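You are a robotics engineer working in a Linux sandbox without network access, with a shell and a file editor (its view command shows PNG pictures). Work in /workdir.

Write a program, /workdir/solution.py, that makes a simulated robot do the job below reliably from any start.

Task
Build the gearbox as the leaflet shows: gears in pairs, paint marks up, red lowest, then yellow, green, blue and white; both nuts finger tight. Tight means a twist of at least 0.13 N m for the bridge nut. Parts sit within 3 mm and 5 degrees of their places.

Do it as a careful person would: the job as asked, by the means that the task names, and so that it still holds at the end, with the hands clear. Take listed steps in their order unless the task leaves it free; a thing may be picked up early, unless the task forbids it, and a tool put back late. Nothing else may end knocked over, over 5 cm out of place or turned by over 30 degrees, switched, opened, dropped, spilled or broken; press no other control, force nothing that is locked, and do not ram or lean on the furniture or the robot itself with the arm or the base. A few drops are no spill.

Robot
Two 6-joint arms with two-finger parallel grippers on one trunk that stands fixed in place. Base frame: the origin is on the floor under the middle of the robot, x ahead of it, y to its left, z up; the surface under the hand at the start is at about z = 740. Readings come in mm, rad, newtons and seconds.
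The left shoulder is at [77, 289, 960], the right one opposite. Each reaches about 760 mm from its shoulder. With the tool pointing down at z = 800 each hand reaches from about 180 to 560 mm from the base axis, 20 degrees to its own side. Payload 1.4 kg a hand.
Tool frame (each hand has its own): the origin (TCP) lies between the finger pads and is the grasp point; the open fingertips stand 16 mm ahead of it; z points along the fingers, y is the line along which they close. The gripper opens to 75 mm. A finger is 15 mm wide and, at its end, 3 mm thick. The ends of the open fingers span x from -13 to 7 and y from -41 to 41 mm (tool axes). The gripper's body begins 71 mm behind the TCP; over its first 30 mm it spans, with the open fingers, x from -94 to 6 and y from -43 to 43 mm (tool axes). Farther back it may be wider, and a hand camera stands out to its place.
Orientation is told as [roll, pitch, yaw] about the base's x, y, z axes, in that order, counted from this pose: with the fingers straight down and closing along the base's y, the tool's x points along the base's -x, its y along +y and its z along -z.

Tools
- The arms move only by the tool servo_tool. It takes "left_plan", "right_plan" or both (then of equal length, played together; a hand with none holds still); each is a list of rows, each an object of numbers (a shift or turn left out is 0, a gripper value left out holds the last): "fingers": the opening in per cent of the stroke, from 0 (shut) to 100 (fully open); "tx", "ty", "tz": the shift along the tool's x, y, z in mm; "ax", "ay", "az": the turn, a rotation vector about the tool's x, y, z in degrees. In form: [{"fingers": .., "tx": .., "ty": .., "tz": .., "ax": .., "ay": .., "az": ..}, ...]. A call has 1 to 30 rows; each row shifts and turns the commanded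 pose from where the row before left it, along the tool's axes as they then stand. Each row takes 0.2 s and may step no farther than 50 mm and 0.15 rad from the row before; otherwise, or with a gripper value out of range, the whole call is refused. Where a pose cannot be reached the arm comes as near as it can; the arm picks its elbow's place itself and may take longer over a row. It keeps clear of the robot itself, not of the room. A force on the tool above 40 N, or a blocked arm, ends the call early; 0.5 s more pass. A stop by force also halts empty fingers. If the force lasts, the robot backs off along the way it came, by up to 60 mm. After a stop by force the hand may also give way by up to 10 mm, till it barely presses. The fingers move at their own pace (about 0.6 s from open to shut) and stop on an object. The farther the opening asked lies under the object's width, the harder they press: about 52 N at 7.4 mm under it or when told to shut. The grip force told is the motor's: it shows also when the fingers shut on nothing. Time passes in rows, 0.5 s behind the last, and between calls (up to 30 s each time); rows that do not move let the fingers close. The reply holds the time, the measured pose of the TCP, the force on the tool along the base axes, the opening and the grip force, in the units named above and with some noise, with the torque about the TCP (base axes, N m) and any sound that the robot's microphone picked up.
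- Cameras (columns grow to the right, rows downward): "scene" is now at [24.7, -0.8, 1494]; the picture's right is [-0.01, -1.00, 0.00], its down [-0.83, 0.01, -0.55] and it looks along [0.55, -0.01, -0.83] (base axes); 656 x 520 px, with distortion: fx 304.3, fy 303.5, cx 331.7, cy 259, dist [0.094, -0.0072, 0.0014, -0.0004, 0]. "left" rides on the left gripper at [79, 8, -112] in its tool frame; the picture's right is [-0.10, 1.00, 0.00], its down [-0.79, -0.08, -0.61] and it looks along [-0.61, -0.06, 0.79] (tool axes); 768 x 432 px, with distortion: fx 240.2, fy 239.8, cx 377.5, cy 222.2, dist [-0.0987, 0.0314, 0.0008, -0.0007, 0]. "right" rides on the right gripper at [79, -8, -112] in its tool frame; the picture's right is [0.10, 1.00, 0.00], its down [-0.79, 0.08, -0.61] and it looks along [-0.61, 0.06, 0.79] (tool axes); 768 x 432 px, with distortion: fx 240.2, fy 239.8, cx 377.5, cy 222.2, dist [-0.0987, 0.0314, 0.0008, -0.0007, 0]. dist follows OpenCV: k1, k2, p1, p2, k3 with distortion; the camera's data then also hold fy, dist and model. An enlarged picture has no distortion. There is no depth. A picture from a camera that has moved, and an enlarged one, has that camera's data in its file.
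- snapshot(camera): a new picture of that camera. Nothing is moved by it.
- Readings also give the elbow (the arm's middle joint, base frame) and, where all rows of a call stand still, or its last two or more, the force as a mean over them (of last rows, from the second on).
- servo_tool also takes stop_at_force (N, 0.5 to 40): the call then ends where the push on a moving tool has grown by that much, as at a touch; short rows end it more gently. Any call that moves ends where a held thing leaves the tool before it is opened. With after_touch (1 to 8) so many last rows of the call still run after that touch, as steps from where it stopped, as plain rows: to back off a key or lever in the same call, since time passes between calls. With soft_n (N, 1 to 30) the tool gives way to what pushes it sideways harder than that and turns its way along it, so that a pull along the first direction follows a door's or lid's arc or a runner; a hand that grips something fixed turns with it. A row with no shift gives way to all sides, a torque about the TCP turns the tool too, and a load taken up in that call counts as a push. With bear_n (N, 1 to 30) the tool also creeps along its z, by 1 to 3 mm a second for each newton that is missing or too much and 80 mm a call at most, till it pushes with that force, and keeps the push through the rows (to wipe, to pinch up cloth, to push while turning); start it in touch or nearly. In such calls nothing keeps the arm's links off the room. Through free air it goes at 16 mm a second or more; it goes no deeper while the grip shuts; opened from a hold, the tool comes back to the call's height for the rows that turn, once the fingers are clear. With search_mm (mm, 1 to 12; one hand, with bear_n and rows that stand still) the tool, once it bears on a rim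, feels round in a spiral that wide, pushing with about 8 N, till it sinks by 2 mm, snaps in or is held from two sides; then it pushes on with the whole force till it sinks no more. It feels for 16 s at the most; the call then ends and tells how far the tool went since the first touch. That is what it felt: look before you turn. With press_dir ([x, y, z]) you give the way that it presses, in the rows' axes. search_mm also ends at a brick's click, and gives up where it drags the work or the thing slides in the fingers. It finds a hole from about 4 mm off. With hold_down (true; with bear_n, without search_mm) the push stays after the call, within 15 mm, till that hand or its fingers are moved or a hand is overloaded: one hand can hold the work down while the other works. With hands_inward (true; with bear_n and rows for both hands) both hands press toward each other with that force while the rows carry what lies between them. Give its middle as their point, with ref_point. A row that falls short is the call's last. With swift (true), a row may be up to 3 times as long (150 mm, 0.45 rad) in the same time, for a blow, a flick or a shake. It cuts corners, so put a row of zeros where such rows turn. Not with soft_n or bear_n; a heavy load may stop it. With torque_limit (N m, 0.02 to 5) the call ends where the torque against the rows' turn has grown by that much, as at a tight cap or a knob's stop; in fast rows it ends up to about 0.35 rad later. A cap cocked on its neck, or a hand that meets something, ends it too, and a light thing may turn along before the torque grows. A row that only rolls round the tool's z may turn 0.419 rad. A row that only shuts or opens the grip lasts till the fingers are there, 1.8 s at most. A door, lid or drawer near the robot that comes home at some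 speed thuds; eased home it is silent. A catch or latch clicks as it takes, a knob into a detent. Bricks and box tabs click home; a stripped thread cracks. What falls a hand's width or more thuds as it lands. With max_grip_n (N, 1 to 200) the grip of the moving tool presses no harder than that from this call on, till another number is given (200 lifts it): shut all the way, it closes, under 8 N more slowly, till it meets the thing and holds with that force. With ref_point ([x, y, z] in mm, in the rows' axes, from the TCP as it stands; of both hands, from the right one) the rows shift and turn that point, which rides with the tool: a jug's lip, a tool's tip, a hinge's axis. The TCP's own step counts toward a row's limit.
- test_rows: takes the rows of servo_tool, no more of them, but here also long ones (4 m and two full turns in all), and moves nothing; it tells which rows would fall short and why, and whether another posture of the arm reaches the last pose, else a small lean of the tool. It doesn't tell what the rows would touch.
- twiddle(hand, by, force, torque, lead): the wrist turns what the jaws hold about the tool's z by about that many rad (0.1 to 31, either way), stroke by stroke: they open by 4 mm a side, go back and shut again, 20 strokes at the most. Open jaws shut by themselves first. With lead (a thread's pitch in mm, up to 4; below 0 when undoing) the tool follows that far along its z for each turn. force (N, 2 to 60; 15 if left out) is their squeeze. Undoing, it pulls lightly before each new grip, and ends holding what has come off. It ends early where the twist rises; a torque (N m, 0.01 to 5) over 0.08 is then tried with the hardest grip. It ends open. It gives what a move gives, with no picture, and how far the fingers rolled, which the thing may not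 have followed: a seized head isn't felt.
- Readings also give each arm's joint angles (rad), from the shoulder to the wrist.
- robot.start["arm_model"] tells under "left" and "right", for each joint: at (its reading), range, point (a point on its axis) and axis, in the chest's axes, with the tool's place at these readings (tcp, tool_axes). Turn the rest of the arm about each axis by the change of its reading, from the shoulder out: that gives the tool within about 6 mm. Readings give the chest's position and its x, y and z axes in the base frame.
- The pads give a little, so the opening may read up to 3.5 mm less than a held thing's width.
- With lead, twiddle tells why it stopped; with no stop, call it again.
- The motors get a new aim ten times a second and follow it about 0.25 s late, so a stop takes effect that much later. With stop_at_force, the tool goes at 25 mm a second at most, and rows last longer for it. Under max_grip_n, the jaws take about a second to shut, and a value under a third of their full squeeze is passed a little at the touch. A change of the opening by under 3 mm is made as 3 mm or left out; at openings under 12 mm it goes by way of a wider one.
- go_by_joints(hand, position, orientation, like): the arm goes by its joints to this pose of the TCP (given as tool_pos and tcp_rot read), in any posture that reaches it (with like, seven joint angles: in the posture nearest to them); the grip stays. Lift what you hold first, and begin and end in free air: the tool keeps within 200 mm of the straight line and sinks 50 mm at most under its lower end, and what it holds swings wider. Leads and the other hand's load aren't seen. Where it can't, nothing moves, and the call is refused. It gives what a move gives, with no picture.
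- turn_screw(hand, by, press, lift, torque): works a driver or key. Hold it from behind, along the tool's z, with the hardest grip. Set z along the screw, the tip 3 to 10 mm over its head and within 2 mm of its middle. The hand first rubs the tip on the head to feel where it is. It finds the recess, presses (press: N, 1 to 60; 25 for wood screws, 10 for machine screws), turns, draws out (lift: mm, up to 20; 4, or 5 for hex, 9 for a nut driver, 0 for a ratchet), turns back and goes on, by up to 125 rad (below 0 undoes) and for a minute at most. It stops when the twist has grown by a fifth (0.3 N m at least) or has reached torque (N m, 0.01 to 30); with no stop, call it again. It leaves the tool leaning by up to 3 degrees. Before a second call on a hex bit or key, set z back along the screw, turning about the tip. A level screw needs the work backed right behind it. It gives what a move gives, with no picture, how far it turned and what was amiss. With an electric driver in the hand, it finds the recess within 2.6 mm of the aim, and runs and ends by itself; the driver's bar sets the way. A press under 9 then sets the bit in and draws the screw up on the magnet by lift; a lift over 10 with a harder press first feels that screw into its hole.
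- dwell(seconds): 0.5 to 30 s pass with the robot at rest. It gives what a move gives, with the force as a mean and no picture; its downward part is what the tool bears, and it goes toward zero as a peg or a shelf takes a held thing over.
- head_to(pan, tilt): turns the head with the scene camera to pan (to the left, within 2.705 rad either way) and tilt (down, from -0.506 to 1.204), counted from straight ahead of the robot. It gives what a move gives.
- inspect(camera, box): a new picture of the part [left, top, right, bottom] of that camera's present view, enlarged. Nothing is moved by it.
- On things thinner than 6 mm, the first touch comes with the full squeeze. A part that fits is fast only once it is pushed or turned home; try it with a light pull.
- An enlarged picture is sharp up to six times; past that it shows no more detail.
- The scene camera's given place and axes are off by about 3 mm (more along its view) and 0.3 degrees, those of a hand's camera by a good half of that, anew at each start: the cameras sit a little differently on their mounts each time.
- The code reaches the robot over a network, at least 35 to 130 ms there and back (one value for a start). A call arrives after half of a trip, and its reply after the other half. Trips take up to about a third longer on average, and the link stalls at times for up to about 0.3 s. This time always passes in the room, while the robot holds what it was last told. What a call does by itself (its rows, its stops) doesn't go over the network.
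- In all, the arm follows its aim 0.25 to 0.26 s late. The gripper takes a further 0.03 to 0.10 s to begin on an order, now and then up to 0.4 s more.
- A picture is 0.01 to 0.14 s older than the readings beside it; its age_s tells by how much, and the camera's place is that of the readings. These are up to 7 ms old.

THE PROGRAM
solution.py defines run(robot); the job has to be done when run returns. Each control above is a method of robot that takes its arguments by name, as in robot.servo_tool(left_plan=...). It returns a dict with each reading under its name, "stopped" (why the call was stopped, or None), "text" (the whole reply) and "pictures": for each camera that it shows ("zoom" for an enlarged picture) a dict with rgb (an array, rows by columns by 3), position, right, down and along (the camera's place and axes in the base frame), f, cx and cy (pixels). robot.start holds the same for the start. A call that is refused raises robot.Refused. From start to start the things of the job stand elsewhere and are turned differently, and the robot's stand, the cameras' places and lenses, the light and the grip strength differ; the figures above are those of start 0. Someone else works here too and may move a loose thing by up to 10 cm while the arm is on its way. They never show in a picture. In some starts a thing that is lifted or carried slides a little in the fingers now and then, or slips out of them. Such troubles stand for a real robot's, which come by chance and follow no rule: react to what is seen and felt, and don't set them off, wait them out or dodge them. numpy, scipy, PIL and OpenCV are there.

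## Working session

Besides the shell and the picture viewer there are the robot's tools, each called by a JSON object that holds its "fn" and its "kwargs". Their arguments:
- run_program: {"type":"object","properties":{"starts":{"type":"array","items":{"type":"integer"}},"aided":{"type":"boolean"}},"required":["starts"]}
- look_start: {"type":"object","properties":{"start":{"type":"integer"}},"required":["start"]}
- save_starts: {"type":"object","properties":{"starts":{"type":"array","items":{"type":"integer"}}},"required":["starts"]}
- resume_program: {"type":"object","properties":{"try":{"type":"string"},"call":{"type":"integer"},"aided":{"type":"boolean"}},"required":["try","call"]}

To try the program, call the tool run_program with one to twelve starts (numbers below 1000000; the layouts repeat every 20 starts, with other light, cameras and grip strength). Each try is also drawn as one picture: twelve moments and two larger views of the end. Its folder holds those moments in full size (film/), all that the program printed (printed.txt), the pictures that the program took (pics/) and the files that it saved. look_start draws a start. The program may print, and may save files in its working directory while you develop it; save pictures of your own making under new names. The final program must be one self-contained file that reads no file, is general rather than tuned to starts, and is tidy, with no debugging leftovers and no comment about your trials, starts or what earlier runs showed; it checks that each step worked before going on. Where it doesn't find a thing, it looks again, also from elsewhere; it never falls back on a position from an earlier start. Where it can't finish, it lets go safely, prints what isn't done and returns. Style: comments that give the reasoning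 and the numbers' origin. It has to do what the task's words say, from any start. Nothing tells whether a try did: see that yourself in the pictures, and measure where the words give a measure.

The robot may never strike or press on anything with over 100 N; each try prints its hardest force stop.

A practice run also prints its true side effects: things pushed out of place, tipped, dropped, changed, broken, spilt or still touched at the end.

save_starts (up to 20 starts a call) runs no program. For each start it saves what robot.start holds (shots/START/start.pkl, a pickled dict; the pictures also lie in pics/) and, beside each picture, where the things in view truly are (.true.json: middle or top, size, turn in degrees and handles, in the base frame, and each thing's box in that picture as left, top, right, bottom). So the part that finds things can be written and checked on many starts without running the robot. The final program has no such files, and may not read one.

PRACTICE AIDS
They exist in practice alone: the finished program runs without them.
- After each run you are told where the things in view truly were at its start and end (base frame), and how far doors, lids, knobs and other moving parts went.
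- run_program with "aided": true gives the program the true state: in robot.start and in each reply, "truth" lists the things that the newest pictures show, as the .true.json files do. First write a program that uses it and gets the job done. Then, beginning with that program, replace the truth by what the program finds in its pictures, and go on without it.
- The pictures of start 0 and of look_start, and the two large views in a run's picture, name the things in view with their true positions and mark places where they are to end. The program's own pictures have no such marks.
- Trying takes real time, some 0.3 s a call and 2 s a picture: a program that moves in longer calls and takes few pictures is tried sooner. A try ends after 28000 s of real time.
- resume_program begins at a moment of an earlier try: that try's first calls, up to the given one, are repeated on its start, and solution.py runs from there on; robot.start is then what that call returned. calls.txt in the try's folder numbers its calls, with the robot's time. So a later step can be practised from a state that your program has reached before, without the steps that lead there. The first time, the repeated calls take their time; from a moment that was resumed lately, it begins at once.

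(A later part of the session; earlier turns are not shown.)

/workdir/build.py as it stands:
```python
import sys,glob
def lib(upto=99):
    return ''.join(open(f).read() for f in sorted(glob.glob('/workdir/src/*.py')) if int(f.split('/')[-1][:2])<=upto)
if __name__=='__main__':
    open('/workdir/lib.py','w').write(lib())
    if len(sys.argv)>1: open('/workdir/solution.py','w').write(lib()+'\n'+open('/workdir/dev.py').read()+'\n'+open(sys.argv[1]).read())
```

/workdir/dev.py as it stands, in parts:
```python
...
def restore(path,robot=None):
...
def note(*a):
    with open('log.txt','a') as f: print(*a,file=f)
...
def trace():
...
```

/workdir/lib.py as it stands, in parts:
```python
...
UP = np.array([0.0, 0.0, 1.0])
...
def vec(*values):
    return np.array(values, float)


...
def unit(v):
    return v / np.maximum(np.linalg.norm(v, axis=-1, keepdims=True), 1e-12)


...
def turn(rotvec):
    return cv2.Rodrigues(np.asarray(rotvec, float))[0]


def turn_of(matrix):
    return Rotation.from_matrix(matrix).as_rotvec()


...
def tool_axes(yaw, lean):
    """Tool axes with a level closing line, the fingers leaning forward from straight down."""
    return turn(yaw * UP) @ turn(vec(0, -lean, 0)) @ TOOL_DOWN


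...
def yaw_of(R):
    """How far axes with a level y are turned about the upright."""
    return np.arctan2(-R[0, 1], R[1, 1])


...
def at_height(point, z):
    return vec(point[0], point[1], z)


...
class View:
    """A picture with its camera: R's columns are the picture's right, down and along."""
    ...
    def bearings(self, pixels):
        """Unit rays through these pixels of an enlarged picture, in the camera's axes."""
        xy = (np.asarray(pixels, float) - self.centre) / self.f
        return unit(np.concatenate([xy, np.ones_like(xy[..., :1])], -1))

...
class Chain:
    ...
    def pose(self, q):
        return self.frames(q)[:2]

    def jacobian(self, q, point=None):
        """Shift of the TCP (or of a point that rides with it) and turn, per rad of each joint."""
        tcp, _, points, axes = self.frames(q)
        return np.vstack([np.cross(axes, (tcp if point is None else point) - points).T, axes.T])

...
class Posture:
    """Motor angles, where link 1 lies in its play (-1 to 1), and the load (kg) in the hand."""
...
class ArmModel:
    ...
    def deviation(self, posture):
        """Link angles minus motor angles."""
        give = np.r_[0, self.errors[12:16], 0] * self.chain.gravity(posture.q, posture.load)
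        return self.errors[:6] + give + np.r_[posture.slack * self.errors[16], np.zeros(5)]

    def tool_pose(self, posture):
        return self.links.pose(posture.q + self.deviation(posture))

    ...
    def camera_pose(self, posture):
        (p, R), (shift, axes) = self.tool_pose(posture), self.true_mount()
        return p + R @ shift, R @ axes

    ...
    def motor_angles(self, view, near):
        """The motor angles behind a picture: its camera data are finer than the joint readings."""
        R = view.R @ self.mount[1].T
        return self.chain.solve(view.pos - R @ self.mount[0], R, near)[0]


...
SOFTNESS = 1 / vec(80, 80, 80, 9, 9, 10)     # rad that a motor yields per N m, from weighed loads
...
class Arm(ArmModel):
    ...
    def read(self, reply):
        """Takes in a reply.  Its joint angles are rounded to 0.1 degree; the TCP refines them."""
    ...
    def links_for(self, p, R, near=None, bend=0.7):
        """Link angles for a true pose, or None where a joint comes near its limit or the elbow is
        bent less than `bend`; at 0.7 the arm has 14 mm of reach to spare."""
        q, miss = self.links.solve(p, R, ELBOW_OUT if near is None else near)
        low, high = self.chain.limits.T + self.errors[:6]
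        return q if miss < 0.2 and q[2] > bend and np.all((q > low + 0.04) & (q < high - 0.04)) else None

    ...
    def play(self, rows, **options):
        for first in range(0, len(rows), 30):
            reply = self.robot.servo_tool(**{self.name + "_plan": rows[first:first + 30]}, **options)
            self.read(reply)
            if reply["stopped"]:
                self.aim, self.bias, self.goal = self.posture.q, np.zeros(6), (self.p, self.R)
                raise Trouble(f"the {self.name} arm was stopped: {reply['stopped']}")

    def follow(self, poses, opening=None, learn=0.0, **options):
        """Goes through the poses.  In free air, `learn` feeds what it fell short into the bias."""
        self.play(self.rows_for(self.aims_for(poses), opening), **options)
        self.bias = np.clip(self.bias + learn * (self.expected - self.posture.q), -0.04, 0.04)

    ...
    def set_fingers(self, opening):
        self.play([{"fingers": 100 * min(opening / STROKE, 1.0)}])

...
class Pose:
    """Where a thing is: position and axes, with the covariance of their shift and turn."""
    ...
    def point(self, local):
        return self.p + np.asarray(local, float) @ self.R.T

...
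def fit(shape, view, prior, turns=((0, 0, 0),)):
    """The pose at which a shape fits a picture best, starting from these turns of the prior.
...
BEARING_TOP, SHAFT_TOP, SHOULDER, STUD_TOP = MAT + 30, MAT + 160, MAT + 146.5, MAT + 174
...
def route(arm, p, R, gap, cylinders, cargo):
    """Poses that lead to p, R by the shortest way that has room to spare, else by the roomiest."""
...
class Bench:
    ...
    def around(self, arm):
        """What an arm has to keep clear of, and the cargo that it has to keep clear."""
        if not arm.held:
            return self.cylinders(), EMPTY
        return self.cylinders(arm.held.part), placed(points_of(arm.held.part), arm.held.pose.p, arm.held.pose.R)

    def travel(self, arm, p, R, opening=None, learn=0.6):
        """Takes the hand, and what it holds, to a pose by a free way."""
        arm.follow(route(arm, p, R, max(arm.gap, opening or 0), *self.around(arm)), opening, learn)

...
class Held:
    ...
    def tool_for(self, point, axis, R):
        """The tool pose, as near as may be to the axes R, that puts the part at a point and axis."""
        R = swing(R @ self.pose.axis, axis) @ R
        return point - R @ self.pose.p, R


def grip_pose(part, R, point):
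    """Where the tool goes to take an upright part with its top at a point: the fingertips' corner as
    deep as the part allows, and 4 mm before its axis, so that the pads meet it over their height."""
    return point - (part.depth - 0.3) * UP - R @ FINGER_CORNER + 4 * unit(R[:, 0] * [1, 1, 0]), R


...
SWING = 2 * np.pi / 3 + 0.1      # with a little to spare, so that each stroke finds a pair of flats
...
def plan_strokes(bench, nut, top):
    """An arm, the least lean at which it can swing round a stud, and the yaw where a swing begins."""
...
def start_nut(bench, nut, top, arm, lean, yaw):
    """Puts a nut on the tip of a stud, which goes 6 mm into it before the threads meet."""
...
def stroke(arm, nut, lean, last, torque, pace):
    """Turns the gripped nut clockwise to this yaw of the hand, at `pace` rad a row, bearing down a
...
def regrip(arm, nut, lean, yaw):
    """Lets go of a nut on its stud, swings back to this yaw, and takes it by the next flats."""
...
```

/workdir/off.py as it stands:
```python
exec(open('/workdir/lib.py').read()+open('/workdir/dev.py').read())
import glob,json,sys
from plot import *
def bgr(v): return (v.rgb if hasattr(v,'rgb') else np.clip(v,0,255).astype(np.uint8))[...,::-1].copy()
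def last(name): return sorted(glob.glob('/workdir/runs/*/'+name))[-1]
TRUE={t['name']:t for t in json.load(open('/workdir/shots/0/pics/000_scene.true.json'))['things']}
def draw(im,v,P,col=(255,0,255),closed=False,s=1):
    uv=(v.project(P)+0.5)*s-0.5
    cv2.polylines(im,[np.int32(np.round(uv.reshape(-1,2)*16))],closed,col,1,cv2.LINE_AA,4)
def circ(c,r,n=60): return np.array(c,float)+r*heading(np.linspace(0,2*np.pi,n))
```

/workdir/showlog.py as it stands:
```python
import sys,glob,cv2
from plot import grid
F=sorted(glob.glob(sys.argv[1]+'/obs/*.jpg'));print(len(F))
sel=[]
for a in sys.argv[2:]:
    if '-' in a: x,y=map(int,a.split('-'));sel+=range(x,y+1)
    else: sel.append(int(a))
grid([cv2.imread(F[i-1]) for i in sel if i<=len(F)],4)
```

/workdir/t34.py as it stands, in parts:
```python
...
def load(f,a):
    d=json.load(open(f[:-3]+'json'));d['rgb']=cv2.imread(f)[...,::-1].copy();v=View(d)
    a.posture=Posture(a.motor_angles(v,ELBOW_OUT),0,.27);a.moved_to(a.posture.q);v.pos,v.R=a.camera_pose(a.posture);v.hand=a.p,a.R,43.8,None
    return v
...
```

```bash
cd /workdir; cat > t39.py <<'E'
exec(open('off.py').read())
b=restore('runs/029_start24/cp255.pkl');a=b.arms[1]
np.set_printoptions(precision=3)
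for n in (197,198):
    d=json.load(open('runs/029_start24/pics/%d_zoom.json'%n));d['rgb']=np.zeros((2,2,3),np.uint8)
    q=a.motor_angles(View(d),a.posture.q);P=Posture(q,0,.05);print(q,q+a.deviation(P),a.tool_pose(P)[0])
R=tool_axes(-.69,.15);ahead,aside=unit(-R[:,0]*[1,1,0]),R[:,1]
for step in ((20,-10,0),(10,-20,10),(0,0,0)):
    p,R2=a.held.tool_for(vec(484.79,-46.54,942)+np.array(step)@[ahead,aside,UP],UP,R);print(p,a.links_for(p,R2))
b0=restore('runs/029_start24/cp226.pkl');a0=b0.arms[1]
a0.held=a.held;a0.goal=grip_pose(b0.kit.rings[1],tool_axes(.31,.15),vec(367.4,-117.4,785))
p,R2=a.held.tool_for(vec(484.79,-46.54,942)+np.array((20,-10,0))@[ahead,aside,UP],UP,R)
for P in route(a0,p,R2,36.5,*b0.around(a0)): print(P[0],a0.links_for(*P,None,.1))
E
python3 t39.py
```

```text
[0.489 0.798 0.79  1.367 1.733 1.138] [0.431 0.811 0.805 1.46  1.714 1.155] [492.488 -67.299 949.648]
[0.489 0.796 0.806 1.366 1.733 1.139] [0.43  0.809 0.82  1.459 1.714 1.156] [490.095 -68.625 946.573]
[493.754 -66.646 950.451] [0.434 0.83  0.766 1.485 1.725 1.166]
[479.676 -67.993 960.451] [0.446 0.756 0.856 1.472 1.725 1.178]
[484.694 -46.202 950.451] [0.482 0.85  0.731 1.509 1.727 1.215]
[ 367.905 -117.238  810.166] [0.505 0.426 2.02  0.551 1.599 0.241]
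[ 368.152 -115.099  816.097] [0.508 0.416 2.006 0.577 1.606 0.286]
[ 368.57  -111.486  826.117] [0.514 0.401 1.981 0.62  1.619 0.362]
[ 369.09  -106.987  838.591] [0.52  0.384 1.947 0.675 1.634 0.456]
[ 369.644 -102.193  851.884] [0.527 0.368 1.909 0.735 1.649 0.557]
[370.164 -97.694 864.358] [0.534 0.356 1.871 0.794 1.663 0.652]
[370.582 -94.081 874.378] [0.54  0.349 1.838 0.841 1.674 0.729]
[370.829 -91.942 880.309] [0.543 0.345 1.818 0.87  1.68  0.774]
[381.222 -89.803 886.239] [0.531 0.371 1.756 0.908 1.684 0.804]
[398.783 -86.189 896.26 ] [0.512 0.42  1.646 0.976 1.691 0.857]
[420.644 -81.691 908.734] [0.49  0.487 1.496 1.066 1.7   0.924]
[443.939 -76.897 922.026] [0.47  0.57  1.316 1.173 1.708 0.999]
[465.8   -72.398 934.5  ] [0.453 0.663 1.117 1.289 1.716 1.071]
[483.361 -68.784 944.521] [0.441 0.758 0.918 1.402 1.722 1.131]
[493.754 -66.646 950.451] [0.434 0.83  0.766 1.485 1.725 1.166]
```

```bash
cd /workdir; cat > t40.py <<'E'
exec(open('off.py').read())
b=restore('runs/029_start24/cp255.pkl');a=b.arms[1]
np.set_printoptions(precision=3)
for n in (197,198):
    d=json.load(open('runs/029_start24/pics/%d_zoom.json'%n));d['rgb']=cv2.imread('runs/029_start24/pics/%d_zoom.png'%n)[...,::-1].copy()
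    v=View(d);q=a.motor_angles(v,a.posture.q);P=Posture(q,1,.05);v.pos,v.R=a.camera_pose(P)
    for part,p in ((b.kit.bearings[1],b.kit.bearings[1].pose.p),(b.kit.shafts[1],vec(484.8,-46.5,912)),(b.kit.shafts[0],vec(485.3,16,912)),(b.kit.gears[9],b.kit.gears[9].pose.p)):
        f=fit(part.shape,v,Pose(p,shift=(10,10,.5),tilt=.02));print(n,part.name,'%.2f'%f.support,f.p-p)
E
python3 t40.py; grep -h -o "t [0-9]*$" runs/029_start24/log.txt | tail -1; cat runs/029_start28/log.txt runs/029_start27/log.txt runs/029_start29/log.txt| grep -E "^(vantage|line_up|seated|height|lean|studs|nut on)" | cut -c1-60 | awk '{k=$1; $1=""; a[k]=a[k] ";" $0} END{for(k in a) print k, a[k]}'
```

```text
197 large bearing 0.29 [12.987  5.025  0.034]
197 thick shaft 0.38 [ 7.485  3.814 -0.024]
197 thin shaft 0.38 [10.523  4.479  0.14 ]
197 white dark gear 0.00 [0. 0. 0.]
198 large bearing 0.00 [0. 0. 0.]
198 thick shaft 0.65 [ 2.599  1.363 -0.166]
198 thin shaft 0.00 [0. 0. 0.]
198 white dark gear 0.06 [26.267 -7.838  0.061]
t 12
studs ; apart 199.52819886114486; apart 199.28524506728414; apart 200.09494957092025
nut ; on [-0.46 -0.44 10.37] [-0.66 -0.08 25.49]; on [-0.04 -0.17 12.16] [-0.6 -0.5 25.33]; on [ 0.39 -0.41 6.98] [-0.25 0.18 25.13]; on [ 0.11 -1.09 7.69] [ 0.15 -0.11 -102.88]; on [-0.67 0.04 12.27] [-0.74 -0.49 27.83]; on [-0.67 0.1 6.85] [-0.39 0.08 27.7 ]; on [ 0.22 -0.32 7.81] [ 0.34 0.04 -100.37]; on [-1.24 -0.66 7.59] [-0.22 0.05 25.37]; on [-0.17 -0.87 7.99] [ -0.06 0.3 -99.75]
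height ; [19.44 19.22]; [-1.35 -1.43]; [17.92 18.35]; [-1.37 -1.52]; [17.81 18.96]; [-1.18 -0.87]
lean ; [-0.2 -0.31 1.59]; [-0.03 0.3 1.76]; [-0.35 0.14 1.72]; [-0.4 0.69 1.58]; [0.97 0.61 1.53]; [-0.07 0.81 1.64]
seated ; [-1.36 -0.99 -0.4 ]; [-0.46 0.12 0.23]; [-1. -1. -0.45]; [-0.13 -0.07 0.01]; [-1.77 -1.56 -0.2 ]; [0.34 0.02 0.49]; [-1.19 -0.97 -0.35]; [-0.02 0.12 0.42]; [-0. -1.65 -0.03]; [ 0.02 -0.45 -0.14]; [ 0.15 -0.42 -0.15]; [-0.14 -0.14 -0.26]; [ 0.84 0.98 -0.37]; [0.35 0.61 0.5 ]; [-0.46 -1.4 0.44]; [-1.02 1.05 0.58]; [-0.08 -0.61 -0.68]; [-0.28 0.53 -0.35]; [ 0.42 -0.67 0.06]; [ 0.21 -0.12 -0.26]; [-0.17 -0.21 -0.76]; [-0.23 0.12 -0.17]; [-0.25 -0.23 -0.71]; [ 0.62 -0.34 -0.29]; [-0.43 -0.39 -0.18]; [-0.11 0.17 0.04]; [ 0.23 0.44 -0.33]; [-0.1 0.46 -0.08]; [-2.39 -0.87 -0.73]; [-0.57 -0.85 -0.01]; [-1.24 -0.38 -0.45]; [0.16 0.48 0.7 ]; [-2.97 -1.1 -0.52]; [-0.16 -0.17 0.11]; [-0.86 -0.98 -0.91]; [ 0.1 -0.74 -0.18]; [-0.63 -0.41 -0.69]; [-0.46 0.22 0.63]; [-1.49 -0.18 -0.47]; [-0.25 0.24 0.23]; [-0.64 -1.1 -0.13]; [-0.77 0.44 0.12]
vantage ; [ 0. 10. 10.]; [ 0. -30. 10.]; [ 0. -20. 10.]; [30. 30. 20.]; [ 0. -30. 10.]; [ 30. -30. 10.]; [ 0. -30. 20.]; [ 20. -30. 20.]; [ 10. -40. 0.]; [20. 20. 20.]; [ 0. -50. 0.]; [20. 10. 10.]; [ 0. 0. 10.]; [ 0. 20. 10.]; [-30. 60. 10.]; [ 0. 0. 10.]; [ 0. 0. 10.]; [ 0. 0. 10.]; [10. 10. 0.]; [ 0. 0. 10.]; [10. 20. 10.]; [ 0. 0. 10.]; [ 20. -40. 30.]; [10. 20. 0.]; [30. 30. 10.]; [ 0. 10. 20.]; [20. 30. 20.]; [10. 30. 10.]; [10. 10. 30.]; [ 0. 20. 30.]; [20. 10. 10.]; [0. 0. 0.]; [ 0. 20. 10.]; [-20. 70. 0.]; [ 0. -10. 0.]; [ 0. -10. 0.]; [10. 10. 0.]; [ 0. 0. 10.]; [ 0. 10. 20.]; [ 0. -20. 10.]; [30. 40. 10.]; [ 0. -30. 10.]; [30. 30. 10.]; [ 0. -30. 20.]; [30. 20. 10.]; [ 10. -40. 0.]; [10. 10. 30.]; [10. 50. 0.]; [20. 10.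 10.]; [ 0. 10. 10.]; [ 10. -20. 0.]; [-30. 60. 10.]; [10. 0. 0.]; [10. 10. 0.]
line_up ; 0.1 at 10; 0.6 at 11; 0.6 at 16; 0.3 at 18; 0.6 at 30; 0.4 at 29; 0.3 at 29; 0.4 at 29; 0.5 at 30; 0.6 at 30; 0.6 at 25; 0.5 at 29; 0.4 at 30; 0.2 at 23; 0.2 at 23; 0.7 at 20; 0.4 at 37; 0.3 at 6; 0.4 at 9; 0.3 at 8; 0.4 at 7; 0.3 at 7; 0.2 at 12; 0.5 at 19; 0.3 at 18; 0.1 at 26; 0.3 at 30; 0.6 at 28; 0.6 at 25; 0.0 at 30; 0.4 at 30; 0.3 at 30; 0.3 at 24; 0.5 at 29; 0.5 at 26; 0.4 at 22; 0.7 at 23; 0.7 at 36; 0.4 at 9; 0.5 at 8; 0.4 at 7; 1.1 at 5; 0.6 at 10; 0.6 at 18; 0.6 at 18; 0.7 at 30; 0.3 at 26; 0.6 at 30; 0.5 at 30; 0.5 at 28; 0.3 at 29; 0.3 at 25; 0.2 at 29; 0.6 at 24; 0.7 at 26; 0.6 at 23; 0.6 at 23; 0.3 at 36; 0.2 at 9; 0.6 at 9
```

```bash
cd /workdir; sed -n 440,462p runs/029_start29/log.txt | grep -v obs| cut -c1-120; cat > t41.py <<'E'
exec(open('off.py').read())
np.set_printoptions(precision=3)
for f in ('runs/029_start29/cp1173.pkl','runs/029_start27/cp1354.pkl'):
    b=restore(f);a=b.arms[1]
    print('q',a.posture.q,'\naim',a.aim,'\nbias',a.bias,a.p,a.goal[0],a.force,b.kit.nuts[1].pose.p)
F=sorted(glob.glob('runs/029_start29/pics/*.png'));print(F[-30:])
E
python3 t41.py;python3 showlog.py runs/029_start29 158-165
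```

```text
nut [-0.83 -0.53  6.69] [ 0.29  0.33 20.95]
stroke 120 [ 0.07 -0.03  0.07] 15.8 None
nut [-0.86 -0.26  6.23] [ -0.17   0.36 -99.02]
stroke 120 [ 0.07 -0.07  0.09] 15.8 None
nut [-0.83 -0.44  5.46] [  0.46  -0.07 141.32]
stroke 120 [-0.04  0.01  0.09] 15.8 None
nut [-0.45 -0.44  5.02] [ 0.23  0.3  21.36]
stroke 120 [-0.07 -0.07  0.07] 15.8 None
nut [-1.   -0.49  4.58] [ -0.23   0.34 -98.92]
stroke 120 [-0.09  0.11  0.05] 15.8 None
nut [-1.37 -0.35  4.2 ] [  0.45  -0.06 141.28]
stroke 120 [0.   0.07 0.12] 15.8 None
nut [-0.91 -0.22  3.59] [ 0.18  0.26 21.23]
stroke 121 [ 0.02 -0.05  0.09] 15.8 None
TROUBLE the fingers did not get hold of the second nut
q [ 0.444  0.716  0.969  1.333  1.47  -0.924] 
aim [ 0.454  0.688  1.025  1.293  1.465 -0.924] 
bias [ 0.01  -0.025  0.04  -0.036 -0.007  0.001] [ 475.026 -126.03   943.379] [ 475.955 -128.027  937.251] [6.1 2.9 1.4] [ 475.818 -128.619  929.269]
q [ 0.408  0.737  1.002  1.276  1.421 -0.853] 
aim [ 0.404  0.724  1.002  1.275  1.426 -0.847] 
bias [-0.    -0.002 -0.003  0.002  0.     0.006] [ 476.037 -126.773  928.955] [ 476.115 -126.606  931.949] [6.5 2.6 0.8] [ 475.957 -127.789  923.702]
['runs/029_start29/pics/811_zoom.png', 'runs/029_start29/pics/813_scene.png', 'runs/029_start29/pics/814_zoom.png', 'runs/029_start29/pics/815_zoom.png', 'runs/029_start29/pics/816_zoom.png', 'runs/029_start29/pics/817_zoom.png', 'runs/029_start29/pics/818_zoom.png', 'runs/029_start29/pics/819_zoom.png', 'runs/029_start29/pics/821_scene.png', 'runs/029_start29/pics/822_zoom.png', 'runs/029_start29/pics/823_zoom.png', 'runs/029_start29/pics/824_zoom.png', 'runs/029_start29/pics/825_zoom.png', 'runs/029_start29/pics/826_zoom.png', 'runs/029_start29/pics/827_zoom.png', 'runs/029_start29/pics/830_zoom.png', 'runs/029_start29/pics/837_scene.png',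 'runs/029_start29/pics/838_zoom.png', 'runs/029_start29/pics/839_zoom.png', 'runs/029_start29/pics/840_zoom.png', 'runs/029_start29/pics/841_zoom.png', 'runs/029_start29/pics/842_zoom.png', 'runs/029_start29/pics/843_zoom.png', 'runs/029_start29/pics/845_scene.png', 'runs/029_start29/pics/846_zoom.png', 'runs/029_start29/pics/847_zoom.png', 'runs/029_start29/pics/848_zoom.png', 'runs/029_start29/pics/849_zoom.png', 'runs/029_start29/pics/850_zoom.png', 'runs/029_start29/pics/851_zoom.png']
166
```

View /workdir/pics/m.png

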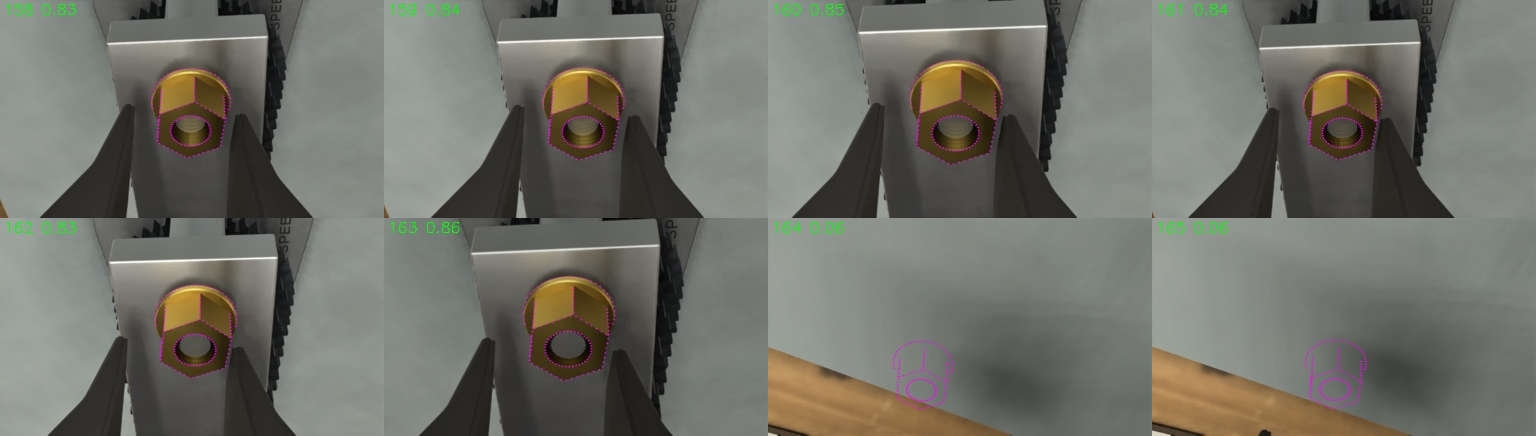

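```bash
cd /workdir; grep -E "dwell" runs/029_start29/calls.txt | grep " 99[0-9]\."; cat > e19.py <<'E'
def run(robot):
    b=restore('/workdir/runs/029_start29/cp993.pkl',robot);nut=b.kit.nuts[1]
    top = at_height(b.kit.bridge.pose.point((0, -75, 0)), STUD_TOP)
    arm, lean, yaw = plan_strokes(b, nut, top)
    start_nut(b, nut, top, arm, lean, yaw - 0.1);trace()
    for k in range(5):
        stroke(arm,nut,lean,yaw-SWING,.15,.1);regrip(arm,nut,lean,yaw)
    note('no limit')
    for k in range(4):
        first=yaw_of(arm.goal[1]);last=yaw-SWING
        arm.follow([grip_pose(nut, tool_axes(first+t*(last-first), lean), nut.pose.p - UP) for t in np.arange(1,22)/21])
        nut.pose=Pose(nut.pose.p-.5*UP,turn((last-first)*UP)@nut.pose.R);regrip(arm,nut,lean,yaw)
E
python3 build.py e19.py
```

```text
619 993.5 s dwell
```

{"fn": "resume_program", "kwargs": {"try": "029_start29", "call": 619}}

```text
start 29: the program ran to its end; ended at 1165 s after 77 calls; force stops 0; side effects: bridge nut1 is still touched; picture: runs/031_start29/film.png
truly, at the start (base frame, mm): thin gear shaft middle [590.0, 225.0, 829.0], turned -90.0 degrees; small thrust collar middle [360.0, 65.0, 756.0], turned -90.0 degrees; red marked bright gear middle [495.0, 240.0, 761.0], turned -90.0 degrees; yellow marked bright gear middle [375.0, 150.0, 761.0], turned -90.0 degrees; green marked bright gear middle [585.0, 150.0, 761.0], turned -90.0 degrees; blue marked bright gear middle [485.0, 160.0, 761.0], turned -90.0 degrees; white marked bright gear middle [390.0, 250.0, 761.0], turned -90.0 degrees; small shaft sleeve middle [355.0, 0.0, 758.0], turned -90.0 degrees; thick gear shaft middle [590.0, -295.0, 829.0], turned -90.0 degrees; large thrust collar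 middle [360.0, -125.0, 756.0], turned -90.0 degrees; red marked dark gear middle [375.0, -225.0, 761.0], turned -90.0 degrees; yellow marked dark gear middle [510.0, -355.0, 761.0], turned -90.0 degrees; green marked dark gear middle [490.0, -235.0, 761.0], turned -90.0 degrees; blue marked dark gear middle [395.0, -345.0, 761.0], turned -90.0 degrees; white marked dark gear middle [587.0, -210.0, 761.0], turned -90.0 degrees; large shaft sleeve middle [355.0, -60.0, 758.0], turned -90.0 degrees
truly, at the end (base frame, mm): thin gear shaft middle [475.0, 8.0, 834.0], turned -119.0 degrees; small thrust collar middle [475.0, 8.0, 786.0], turned -54.0 degrees; red marked bright gear middle [475.0, 8.0, 799.0], turned -116.0 degrees; yellow marked bright gear middle [475.0, 8.0, 818.0], turned -114.0 degrees; green marked bright gear middle [475.0, 8.0, 837.0], turned -124.0 degrees; blue marked bright gear middle [476.0, 8.0, 856.0], turned -122.0 degrees; white marked bright gear middle [476.0, 7.0, 875.0], turned -103.0 degrees; small shaft sleeve middle [476.0, 8.0, 891.0], turned -22.0 degrees; thick gear shaft middle [475.0, -54.0, 834.0], turned -59.0 degrees; large thrust collar middle [475.0, -54.0, 786.0], turned -33.0 degrees; red marked dark gear middle [475.0, -54.0, 799.0], turned -44.0 degrees; yellow marked dark gear middle [475.0, -54.0, 818.0], turned -9.0 degrees; green marked dark gear middle [476.0, -54.0, 837.0], turned -25.0 degrees; blue marked dark gear middle [476.0, -54.0, 856.0], turned -22.0 degrees; white marked dark gear middle [475.0, -54.0, 875.0], turned -26.0 degrees; large shaft sleeve middle [475.0, -54.0, 891.0], turned -171.0 degrees
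```

```bash
cd /workdir; grep -E "play|no limit" runs/031_start29/log.txt | sed 's/\["right joints allow.*of: //' | cut -c1-230
```

```text
     play 21 q [0.36 0.72 0.97 1.34 1.73 1.08] aim-q [ -3. -16.  21.  -4.  -5.  16.] bias [  1.  -8.  19. -12.  -6.  -4.] err [-0.41 -1.07 -0.09] F [ 0.2  0.7 -2.4] 15.8 [0.873, -3.316]"]
     play 1 q [0.36 0.72 0.98 1.34 1.74 1.09] aim-q [ -2. -15.  15.   1.  -6.  12.] bias [  1.  -8.  19. -12.  -6.  -4.] err [-0.38 -1.18 -1.09] F [6.1 2.8 2.2] 27.0 [0.873, -3.316]"]
     play 24 q [ 0.44  0.74  0.95  1.34  1.48 -0.93] aim-q [  5. -26.  35.  -5. -13.  -8.] bias [  1.  -8.  19. -12.  -6.  -4.] err [ 2.51  0.39 -0.87] F [7.7 1.7 2.4] 27.0 [3.142, -1.047]"]
     play 1 q [ 0.44  0.73  0.95  1.35  1.47 -0.93] aim-q [  5. -23.  30. -12.  -5.  -7.] bias [  1. -12.  24. -11.  -8.  -4.] err [-0.48  0.78 -0.79] F [5.9 1.8 1.1] 15.8 [3.142, -1.047]"]
     play 22 q [0.36 0.73 0.97 1.34 1.73 1.08] aim-q [ -2. -24.  34.  -8.  -6.  14.] bias [  1. -12.  24. -11.  -8.  -4.] err [ 0.13 -1.01  0.04] F [10.1  4.8  2.7] 15.8 [0.873, -3.316]"]
     play 1 q [0.36 0.73 0.97 1.35 1.73 1.09] aim-q [ -1. -24.  33. -11.  -2.  11.] bias [  1. -12.  24. -11.  -8.  -4.] err [-0.73 -1.26 -0.19] F [ 1.6  0.7 -0.7] 27.0 [0.873, -3.316]"]
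     play 24 q [ 0.44  0.73  0.94  1.35  1.48 -0.93] aim-q [  9. -28.  47. -13. -10.  -9.] bias [  1. -12.  24. -11.  -8.  -4.] err [ 2.12 -0.88  1.32] F [6.7 2.6 1.2] 27.0 [3.142, -1.047]"]
     play 1 q [ 0.44  0.73  0.95  1.35  1.47 -0.94] aim-q [  8. -26.  42. -19.  -3.  -3.] bias [  3. -15.  32. -14.  -7.  -5.] err [-0.37 -0.47  1.26] F [5.6 2.2 1.9] 15.8 [3.142, -1.047]"]
     play 22 q [0.36 0.73 0.96 1.35 1.73 1.08] aim-q [ -1. -28.  52. -22.   1.  15.] bias [  3. -15.  32. -14.  -7.  -5.] err [-0.93  0.13  2.38] F [4.3 1.7 2.5] 15.8 [0.873, -3.316]"]
     play 1 q [0.36 0.72 0.97 1.35 1.73 1.08] aim-q [ -1. -25.  45. -20.  -1.  12.] bias [  3. -15.  32. -14.  -7.  -5.] err [-1.61 -0.36  1.71] F [5.7 2.9 1.4] 27.0 [0.873, -3.316]"]
     play 24 q [ 0.44  0.73  0.94  1.35  1.48 -0.93] aim-q [ 10. -33.  58. -20. -11.  -8.] bias [  3. -15.  32. -14.  -7.  -5.] err [ 1.88 -0.7   1.79] F [8.  3.3 1.9] 27.0 [3.142, -1.047]"]
     play 1 q [ 0.44  0.73  0.95  1.35  1.47 -0.94] aim-q [  9. -31.  54. -25.  -4.  -4.] bias [  5. -19.  40. -20.  -7.  -5.] err [-0.45 -0.1   1.55] F [5.5 2.  1.4] 15.8 [3.142, -1.047]"]
     play 22 q [0.36 0.72 0.97 1.35 1.73 1.08] aim-q [  2. -28.  54. -25.   2.  12.] bias [  5. -19.  40. -20.  -7.  -5.] err [-1.18 -0.13  2.62] F [8.5 4.1 4. ] 15.8 [0.873, -3.316]"]
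     play 1 q [0.36 0.72 0.97 1.35 1.73 1.09] aim-q [  1. -27.  47. -24.   1.   9.] bias [  5. -19.  40. -20.  -7.  -5.] err [-2.17 -0.65  1.19] F [ 1.5  0.2 -0.8] 27.0 [0.873, -3.316]"]
     play 24 q [ 0.44  0.74  0.93  1.35  1.47 -0.94] aim-q [ 12. -42.  76. -33.  -6.  -0.] bias [  5. -19.  40. -20.  -7.  -5.] err [ 2.16 -0.33  1.66] F [6.7 3.6 2.3] 27.0 [3.142, -1.047]"]
     play 1 q [ 0.44  0.74  0.93  1.36  1.47 -0.93] aim-q [ 10. -43.  77. -43.  -5.  -2.] bias [  7. -26.  40. -29.  -5.  -0.] err [-0.24 -0.    1.78] F [5.5 1.9 0.5] 15.8 [3.142, -1.047]"]
     play 22 q [0.37 0.72 0.97 1.34 1.74 1.09] aim-q [  1. -34.  56. -34.  -7.  14.] bias [  7. -26.  40. -29.  -5.  -0.] err [-0.42 -0.51  3.09] F [8.1 3.7 1.6] 15.8 [0.873, -3.316]"]
     play 1 q [0.36 0.72 0.97 1.34 1.74 1.09] aim-q [  1. -34.  56. -34.  -6.   8.] bias [  7. -26.  40. -29.  -5.  -0.] err [-0.36 -0.3   2.98] F [4.2 1.2 0.7] 26.6 [0.873, -3.316]"]
     play 24 q [ 0.44  0.72  0.96  1.33  1.48 -0.93] aim-q [ 12. -30.  51. -23. -11.  -3.] bias [  7. -26.  40. -29.  -5.  -0.] err [ 1.74 -0.44  3.83] F [-2.8 -0.5 -2. ] 26.6 [3.142, -1.047]"]
     play 1 q [ 0.44  0.72  0.96  1.34  1.47 -0.93] aim-q [ 11. -30.  50. -31.  -5.  -3.] bias [  8. -23.  40. -29.  -6.   1.] err [-0.73  0.11  3.61] F [-0.1 -0.5  0.3] 15.8 [3.142, -1.047]"]
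no limit
     play 21 q [0.37 0.72 0.96 1.35 1.74 1.09] aim-q [  1. -36.  70. -43.  -8.  13.] bias [  8. -23.  40. -29.  -6.   1.] err [-0.12 -0.01  4.19] F [3.8 1.8 0.9] 15.8 [0.873, -3.316]"]
     play 1 q [0.36 0.72 0.96 1.35 1.74 1.09] aim-q [  2. -34.  66. -40.  -8.  11.] bias [  8. -23.  40. -29.  -6.   1.] err [ 0.08 -0.29  4.25] F [6.  2.7 1.9] 26.6 [0.873, -3.316]"]
     play 24 q [ 0.44  0.72  0.96  1.33  1.48 -0.92] aim-q [ 13. -33.  60. -25.  -8.  -5.] bias [  8. -23.  40. -29.  -6.   1.] err [2.7  0.49 3.41] F [3.2 0.7 0.5] 26.6 [3.142, -1.047]"]
     play 1 q [ 0.44  0.72  0.96  1.34  1.48 -0.92] aim-q [ 10. -32.  60. -36.  -7.  -2.] bias [  9. -23.  40. -29.  -5.  -0.] err [-0.36  0.86  3.48] F [ 0.5 -0.8  0.4] 15.8 [3.142, -1.047]"]
     play 21 q [0.37 0.72 0.97 1.34 1.74 1.09] aim-q [  2. -29.  56. -33.  -8.  14.] bias [  9. -23.  40. -29.  -5.  -0.] err [-0.1  -0.14  3.82] F [5.8 2.4 1.4] 15.8 [0.873, -3.316]"]
     play 1 q [0.37 0.72 0.97 1.34 1.74 1.09] aim-q [  2. -29.  56. -32.  -8.   9.] bias [  9. -23.  40. -29.  -5.  -0.] err [ 0.01 -0.01  3.73] F [3.8 1.5 0.1] 26.6 [0.873, -3.316]"]
     play 24 q [ 0.44  0.73  0.96  1.34  1.48 -0.93] aim-q [ 13. -38.  67. -34. -14.  -3.] bias [  9. -23.  40. -29.  -5.  -0.] err [ 2.26 -0.36  2.87] F [1.8 1.  0.4] 26.6 [3.142, -1.047]"]
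     play 1 q [ 0.44  0.72  0.97  1.34  1.48 -0.93] aim-q [ 12. -32.  56. -36.  -9.   1.] bias [  9. -25.  40. -34.  -7.   1.] err [-0.43 -0.18  3.06] F [0.7 0.1 0.1] 15.8 [3.142, -1.047]"]
     play 21 q [0.37 0.72 0.97 1.34 1.74 1.09] aim-q [  2. -34.  60. -43.  -9.  15.] bias [  9. -25.  40. -34.  -7.   1.] err [-1.03  0.25  3.76] F [-5.5 -2.5 -0.5] 15.8 [0.873, -3.316]"]
     play 1 q [0.37 0.72 0.97 1.34 1.73 1.09] aim-q [  3. -34.  60. -41.  -6.  11.] bias [  9. -25.  40. -34.  -7.   1.] err [-0.18  0.48  4.14] F [-2.4 -1.7 -1.5] 27.0 [0.873, -3.316]"]
     play 24 q [ 0.44  0.72  0.96  1.33  1.48 -0.92] aim-q [ 14. -34.  63. -32.  -9.  -2.] bias [  9. -25.  40. -34.  -7.   1.] err [2.83 1.21 4.9 ] F [4.  1.3 1. ] 27.0 [3.142, -1.047]"]
     play 1 q [ 0.44  0.72  0.96  1.33  1.47 -0.92] aim-q [ 13. -32.  60. -39.  -2.  -6.] bias [ 10. -25.  40. -36.  -6.   1.] err [-0.16  1.67  4.98] F [6.1 2.3 1.4] 15.8 [3.142, -1.047]"]
     play 21 q [0.36 0.72 0.97 1.34 1.74 1.08] aim-q [  6. -30.  61. -40. -10.  24.] bias [ 10. -25.  40. -36.  -6.   1.] err [ 0.81 -1.36  5.48] F [7.1 2.  2.5] 15.8 [0.873, -3.316]"]
     play 1 q [0.36 0.72 0.97 1.34 1.74 1.09] aim-q [  5. -30.  60. -42. -10.  17.] bias [ 10. -25.  40. -36.  -6.   1.] err [ 0.5  -1.39  5.32] F [-0.5 -0.3 -1. ] 26.6 [0.873, -3.316]"]
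     play 24 q [ 0.44  0.72  0.97  1.32  1.48 -0.93] aim-q [ 12. -30.  54. -28. -13.  -2.] bias [ 10. -25.  40. -36.  -6.   1.] err [2.17 1.2  4.03] F [ 1.1 -0.9 -0.2] 26.6 [3.142, -1.047]"]
     play 1 q [ 0.44  0.72  0.97  1.33  1.47 -0.93] aim-q [ 13. -30.  53. -36.  -3.  -1.] bias [  9. -22.  40. -34.  -8.   1.] err [-0.36  1.94  3.94] F [2.6 1.6 0.6] 15.8 [3.142, -1.047]"]
```

```bash
cd /workdir; cat > e20.py <<'E'
def run(robot):
    b=restore('/workdir/runs/029_start29/cp993.pkl',robot);nut=b.kit.nuts[1];a=b.arms[1]
    top = at_height(b.kit.bridge.pose.point((0, -75, 0)), STUD_TOP)+vec(-30,-60,20)
    note('bias',1e3*a.bias)
    lean,y0,y1=.25,1.35,-.75
    b.travel(a,*grip_pose(nut,tool_axes(y0,lean),top),learn=0)
    def swing(f,l,**o): a.follow([grip_pose(nut,tool_axes(f+t*(l-f),lean),top) for t in np.arange(1,22)/21],**o)
    def est():
        J=a.chain.jacobian(a.posture.q);tau=J.T@np.r_[a.force*1e-3,a.torque]
        return np.round(1e3*(a.aim-a.posture.q)),np.round(-1e3*tau*SOFTNESS)
    for name,o,f in (('plain',{},0),('fingers',{},1),('limit',dict(torque_limit=.3),0),('both',dict(torque_limit=.3),1)):
        for k in range(4):
            if f: a.set_fingers(0)
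            swing(y0,y1,**o);e=a.p-a.goal[0]
            if f: a.set_fingers(27)
            swing(y1,y0);note(name,e,a.p-a.goal[0],np.degrees(turn_of(a.R@a.goal[1].T)),*est())
E
python3 build.py e20.py
```

```text
(no output)
```

{"fn": "resume_program", "kwargs": {"try": "029_start29", "call": 619}}

```text
start 29: the program ran to its end; ended at 1166 s after 49 calls; force stops 0; side effects: none; picture: runs/032_start29/film.png
truly, at the start (base frame, mm): thin gear shaft middle [590.0, 225.0, 829.0], turned -90.0 degrees; small thrust collar middle [360.0, 65.0, 756.0], turned -90.0 degrees; red marked bright gear middle [495.0, 240.0, 761.0], turned -90.0 degrees; yellow marked bright gear middle [375.0, 150.0, 761.0], turned -90.0 degrees; green marked bright gear middle [585.0, 150.0, 761.0], turned -90.0 degrees; blue marked bright gear middle [485.0, 160.0, 761.0], turned -90.0 degrees; white marked bright gear middle [390.0, 250.0, 761.0], turned -90.0 degrees; small shaft sleeve middle [355.0, 0.0, 758.0], turned -90.0 degrees; thick gear shaft middle [590.0, -295.0, 829.0], turned -90.0 degrees; large thrust collar middle [360.0, -125.0, 756.0], turned -90.0 degrees; red marked dark gear middle [375.0, -225.0, 761.0], turned -90.0 degrees; yellow marked dark gear middle [510.0, -355.0, 761.0], turned -90.0 degrees; green marked dark gear middle [490.0, -235.0, 761.0], turned -90.0 degrees; blue marked dark gear middle [395.0, -345.0, 761.0], turned -90.0 degrees; white marked dark gear middle [587.0, -210.0, 761.0], turned -90.0 degrees; large shaft sleeve middle [355.0, -60.0, 758.0], turned -90.0 degrees
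truly, at the end (base frame, mm): thin gear shaft middle [475.0, 8.0, 834.0], turned -119.0 degrees; red marked bright gear middle [475.0, 8.0, 799.0], turned -116.0 degrees; yellow marked bright gear middle [475.0, 8.0, 818.0], turned -114.0 degrees; green marked bright gear middle [475.0, 8.0, 837.0], turned -124.0 degrees; blue marked bright gear middle [476.0, 8.0, 856.0], turned -122.0 degrees; white marked bright gear middle [476.0, 7.0, 875.0], turned -103.0 degrees; thick gear shaft middle [475.0, -54.0, 834.0], turned -59.0 degrees; red marked dark gear middle [475.0, -54.0, 799.0], turned -44.0 degrees; yellow marked dark gear middle [475.0, -54.0, 818.0], turned -9.0 degrees; green marked dark gear middle [476.0, -54.0, 837.0], turned -25.0 degrees; blue marked dark gear middle [476.0, -54.0, 856.0], turned -22.0 degrees; white marked dark gear middle [475.0, -54.0, 875.0], turned -26.0 degrees; large shaft sleeve middle [475.0, -54.0, 891.0], turned -170.0 degrees; bearing bridge middle [476.0, -30.0, 904.0], turned -90.0 degrees; bridge nut middle [475.0, 70.0, 917.0], turned -83.0 degrees; bridge nut middle [445.0, 315.0, 758.0], turned -90.0 degrees
```

```bash
cd /workdir; cat runs/032_start29/log.txt
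```

```text
bias [  1.53  -9.01  20.64 -11.53  -4.68   4.29]
plain [ 0.22 -0.44 -0.92] [-1.08  0.1  -1.56] [-0.21 -0.07 -0.35] [  2.   6.   1.   4. -14.  -8.] [   0.  -12.  -29. -182.   -2.  -28.]
plain [ 0.16  1.53 -0.78] [ 0.28  1.37 -0.73] [-0.11  0.06 -0.58] [  1.  -2.  17.  -4. -12. -14.] [   3.  -16.  -38. -243.   -6.  -38.]
plain [ 1.5   1.82 -1.36] [ 0.94  1.77 -1.53] [ 0.11 -0.22 -0.24] [ 2.  0. 10.  5. -9. -8.] [ -0.  -8. -13. -62.  -1. -12.]
plain [ 2.9   2.36 -2.67] [ 2.55  1.85 -1.47] [ 0.12 -0.22 -0.53] [  3.  -6.  19.   3.  -9. -12.] [  -0.  -11.  -35. -245.    3.  -41.]
fingers [ 3.79  2.97 -2.11] [ 2.38  3.2  -1.86] [-0.04  0.01 -0.48] [ -1. -12.  26.  -2. -11. -15.] [  -1.   -7.  -17. -111.    2.  -24.]
fingers [ 3.17  3.08 -1.92] [ 3.48  3.12 -1.75] [ 0.06 -0.06 -0.5 ] [  0. -14.  30.  -2. -10. -14.] [   3.  -11.  -29. -194.   -1.  -35.]
fingers [ 4.84  3.84 -2.89] [ 4.48  4.37 -2.4 ] [ 0.07 -0.2  -0.35] [ -2. -17.  32.   1. -10. -14.] [  -3.  -15.  -41. -275.   18.  -52.]
fingers [ 5.34  4.22 -2.51] [ 4.49  4.59 -2.31] [ 0.04 -0.36 -0.35] [ -3. -15.  29.   5. -12. -14.] [   2.  -11.  -30. -208.   -6.  -32.]
limit [ 6.13  5.21 -2.21] [ 6.27  4.63 -3.03] [-0.13 -0.26 -0.63] [ -3. -25.  40.   2. -15. -19.] [   4.  -14.  -39. -263.   -8.  -41.]
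limit [ 6.74  5.81 -3.12] [ 6.89  5.57 -3.34] [-0.23 -0.2  -0.79] [ -6. -30.  46.  -0. -17. -24.] [   2.  -16.  -33. -205.   -6.  -36.]
limit [ 7.93  6.76 -2.77] [ 8.2   5.87 -3.27] [-0.23 -0.3  -0.67] [ -6. -34.  53.  -1. -17. -22.] [  4.  -8. -15. -94. -17. -18.]
limit [ 8.7   7.3  -3.66] [ 8.28  6.81 -3.64] [ 0.06 -0.25 -0.34] [ -5. -35.  53.  -1. -11. -17.] [  3.  -7. -14. -88. -10. -18.]
both [ 9.78  7.61 -3.71] [ 8.53  7.06 -3.95] [-0.09 -0.31 -0.64] [ -7. -35.  53.   2. -14. -23.] [   3.  -10.  -20. -120.  -14.  -22.]
both [10.6   7.92 -3.9 ] [10.1   8.17 -4.52] [-0.03 -0.36 -0.52] [ -8. -42.  60.   2. -14. -22.] [  -1.  -15.  -36. -233.    4.  -38.]
both [10.89  8.81 -4.33] [11.41  8.49 -2.86] [-0.16 -0.46 -0.57] [ -9. -47.  74.  -6. -17. -24.] [   5.  -16.  -34. -223.  -21.  -37.]
both [11.85  8.92 -5.01] [12.06  9.43 -4.23] [ 0.09 -0.41 -0.67] [ -9. -50.  73.  -1. -12. -26.] [  -3.  -11.  -31. -217.   11.  -37.]
```

```bash
cd /workdir; cat > e21.py <<'E'
def run(robot):
    b=restore('/workdir/runs/029_start29/cp993.pkl',robot);nut=b.kit.nuts[1];a=b.arms[1]
    top = at_height(b.kit.bridge.pose.point((0, -75, 0)), STUD_TOP)+vec(-30,-60,20)
    b.travel(a,*grip_pose(nut,tool_axes(1.35,.25),top),learn=0)
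    def where(t):
        P=[]
        for k in range(2):
            a.play([{'tz':-10.},{'tz':10.},{}]);P.append(a.p)
        note(t,np.mean(P,0),np.degrees(turn_of(a.R@tool_axes(1.35,.25).T)))
    where('start');where('again')
    ax=a.R.T@UP*5.7
    for k in range(5):
        for s in(-1,1): a.play([dict(ax=s*ax[0],ay=s*ax[1],az=s*ax[2])]*21)
    where('pure turn')
    for k in range(5): a.play([dict(tx=.04)]*29+[dict(tx=-.04*29)])
    where('tiny')
    for k in range(5): a.play([dict(tx=.26)]*29+[dict(tx=-.26*29)])
    where('.26')
    for k in range(5):
        for s in(-1,1): a.play([dict(az=s*5.7)]*21)
    where('roll')
    for k in range(5):
        t=vec(3,0,0);R=turn(np.radians(vec(0,0,-5.7)));u=-R.T@t
        a.play([dict(tx=3.,az=-5.7),dict(tx=u[0],ty=u[1],az=5.7)]*10)
    where('order')
    for k in range(10): a.set_fingers(0);a.set_fingers(27)
    where('fingers')
E
python3 build.py e21.py
```

```text
(no output)
```

{"fn": "resume_program", "kwargs": {"try": "029_start29", "call": 619}}

```text
start 29: the program ran to its end; ended at 1217 s after 72 calls; force stops 0; side effects: none; picture: runs/033_start29/film.png
truly, at the start (base frame, mm): thin gear shaft middle [590.0, 225.0, 829.0], turned -90.0 degrees; small thrust collar middle [360.0, 65.0, 756.0], turned -90.0 degrees; red marked bright gear middle [495.0, 240.0, 761.0], turned -90.0 degrees; yellow marked bright gear middle [375.0, 150.0, 761.0], turned -90.0 degrees; green marked bright gear middle [585.0, 150.0, 761.0], turned -90.0 degrees; blue marked bright gear middle [485.0, 160.0, 761.0], turned -90.0 degrees; white marked bright gear middle [390.0, 250.0, 761.0], turned -90.0 degrees; small shaft sleeve middle [355.0, 0.0, 758.0], turned -90.0 degrees; thick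 gear shaft middle [590.0, -295.0, 829.0], turned -90.0 degrees; large thrust collar middle [360.0, -125.0, 756.0], turned -90.0 degrees; red marked dark gear middle [375.0, -225.0, 761.0], turned -90.0 degrees; yellow marked dark gear middle [510.0, -355.0, 761.0], turned -90.0 degrees; green marked dark gear middle [490.0, -235.0, 761.0], turned -90.0 degrees; blue marked dark gear middle [395.0, -345.0, 761.0], turned -90.0 degrees; white marked dark gear middle [587.0, -210.0, 761.0], turned -90.0 degrees; large shaft sleeve middle [355.0, -60.0, 758.0], turned -90.0 degrees
truly, at the end (base frame, mm): thin gear shaft middle [475.0, 8.0, 834.0], turned -119.0 degrees; red marked bright gear middle [475.0, 8.0, 799.0], turned -116.0 degrees; yellow marked bright gear middle [475.0, 8.0, 818.0], turned -114.0 degrees; green marked bright gear middle [475.0, 8.0, 837.0], turned -124.0 degrees; blue marked bright gear middle [476.0, 8.0, 856.0], turned -122.0 degrees; white marked bright gear middle [476.0, 7.0, 875.0], turned -103.0 degrees; thick gear shaft middle [475.0, -54.0, 834.0], turned -59.0 degrees; red marked dark gear middle [475.0, -54.0, 799.0], turned -44.0 degrees; yellow marked dark gear middle [475.0, -54.0, 818.0], turned -9.0 degrees; green marked dark gear middle [476.0, -54.0, 837.0], turned -25.0 degrees; blue marked dark gear middle [476.0, -54.0, 856.0], turned -22.0 degrees; white marked dark gear middle [475.0, -54.0, 875.0], turned -26.0 degrees; large shaft sleeve middle [475.0, -54.0, 891.0], turned -170.0 degrees; bearing bridge middle [476.0, -30.0, 904.0], turned -90.0 degrees; bridge nut middle [475.0, 70.0, 917.0], turned -83.0 degrees; bridge nut middle [445.0, 315.0, 758.0], turned -90.0 degrees
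```

```bash
cd /workdir; cat runs/033_start29/log.txt
```

```text
start [ 445.95 -189.56  957.75] [ 0.04 -0.28 -0.14]
again [ 446.24 -189.27  957.66] [ 0.05 -0.29 -0.08]
pure turn [ 446.07 -188.36  957.99] [ 0.21 -0.4  -0.01]
tiny [ 448.62 -183.69  958.85] [ 0.31 -0.44  0.23]
.26 [ 446.62 -187.3   954.13] [0.07 0.15 0.39]
roll [ 443.17 -185.39  958.3 ] [  3.18  13.98 -56.23]
order [ 445.26 -185.01  958.41] [  3.46  13.92 -56.34]
fingers [ 444.66 -184.97  956.82] [  3.45  13.96 -56.49]
```

```bash
cd /workdir; cat > e22.py <<'E'
def run(robot):
    b=restore('/workdir/runs/029_start29/cp993.pkl',robot);nut=b.kit.nuts[1];a=b.arms[1]
    R0=tool_axes(.3,.3);b.travel(a,vec(380,-200,950),R0,learn=0)
    def where(t):
        P=[];Q=[]
        for k in range(2):
            a.play([{'tz':-10.,'az':-3.},{'tz':10.,'az':3.},{}]);P.append(a.p);Q.append(np.degrees(turn_of(R0.T@a.R)))
        note(t,np.mean(P,0)@R0,np.mean(Q,0))
    where('start');where('again')
    for v in (.004,.024,.04,.14,.07):
        for k in range(6): a.play([dict(az=v)]*29+[dict(az=-v*29)])
        where('az %g'%v)
    for v in (.1,.14,.3):
        for k in range(4): a.play([dict(ty=v)]*29+[dict(ty=-v*29)])
        where('ty %g'%v)
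E
python3 build.py e22.py
```

```text
(no output)
```

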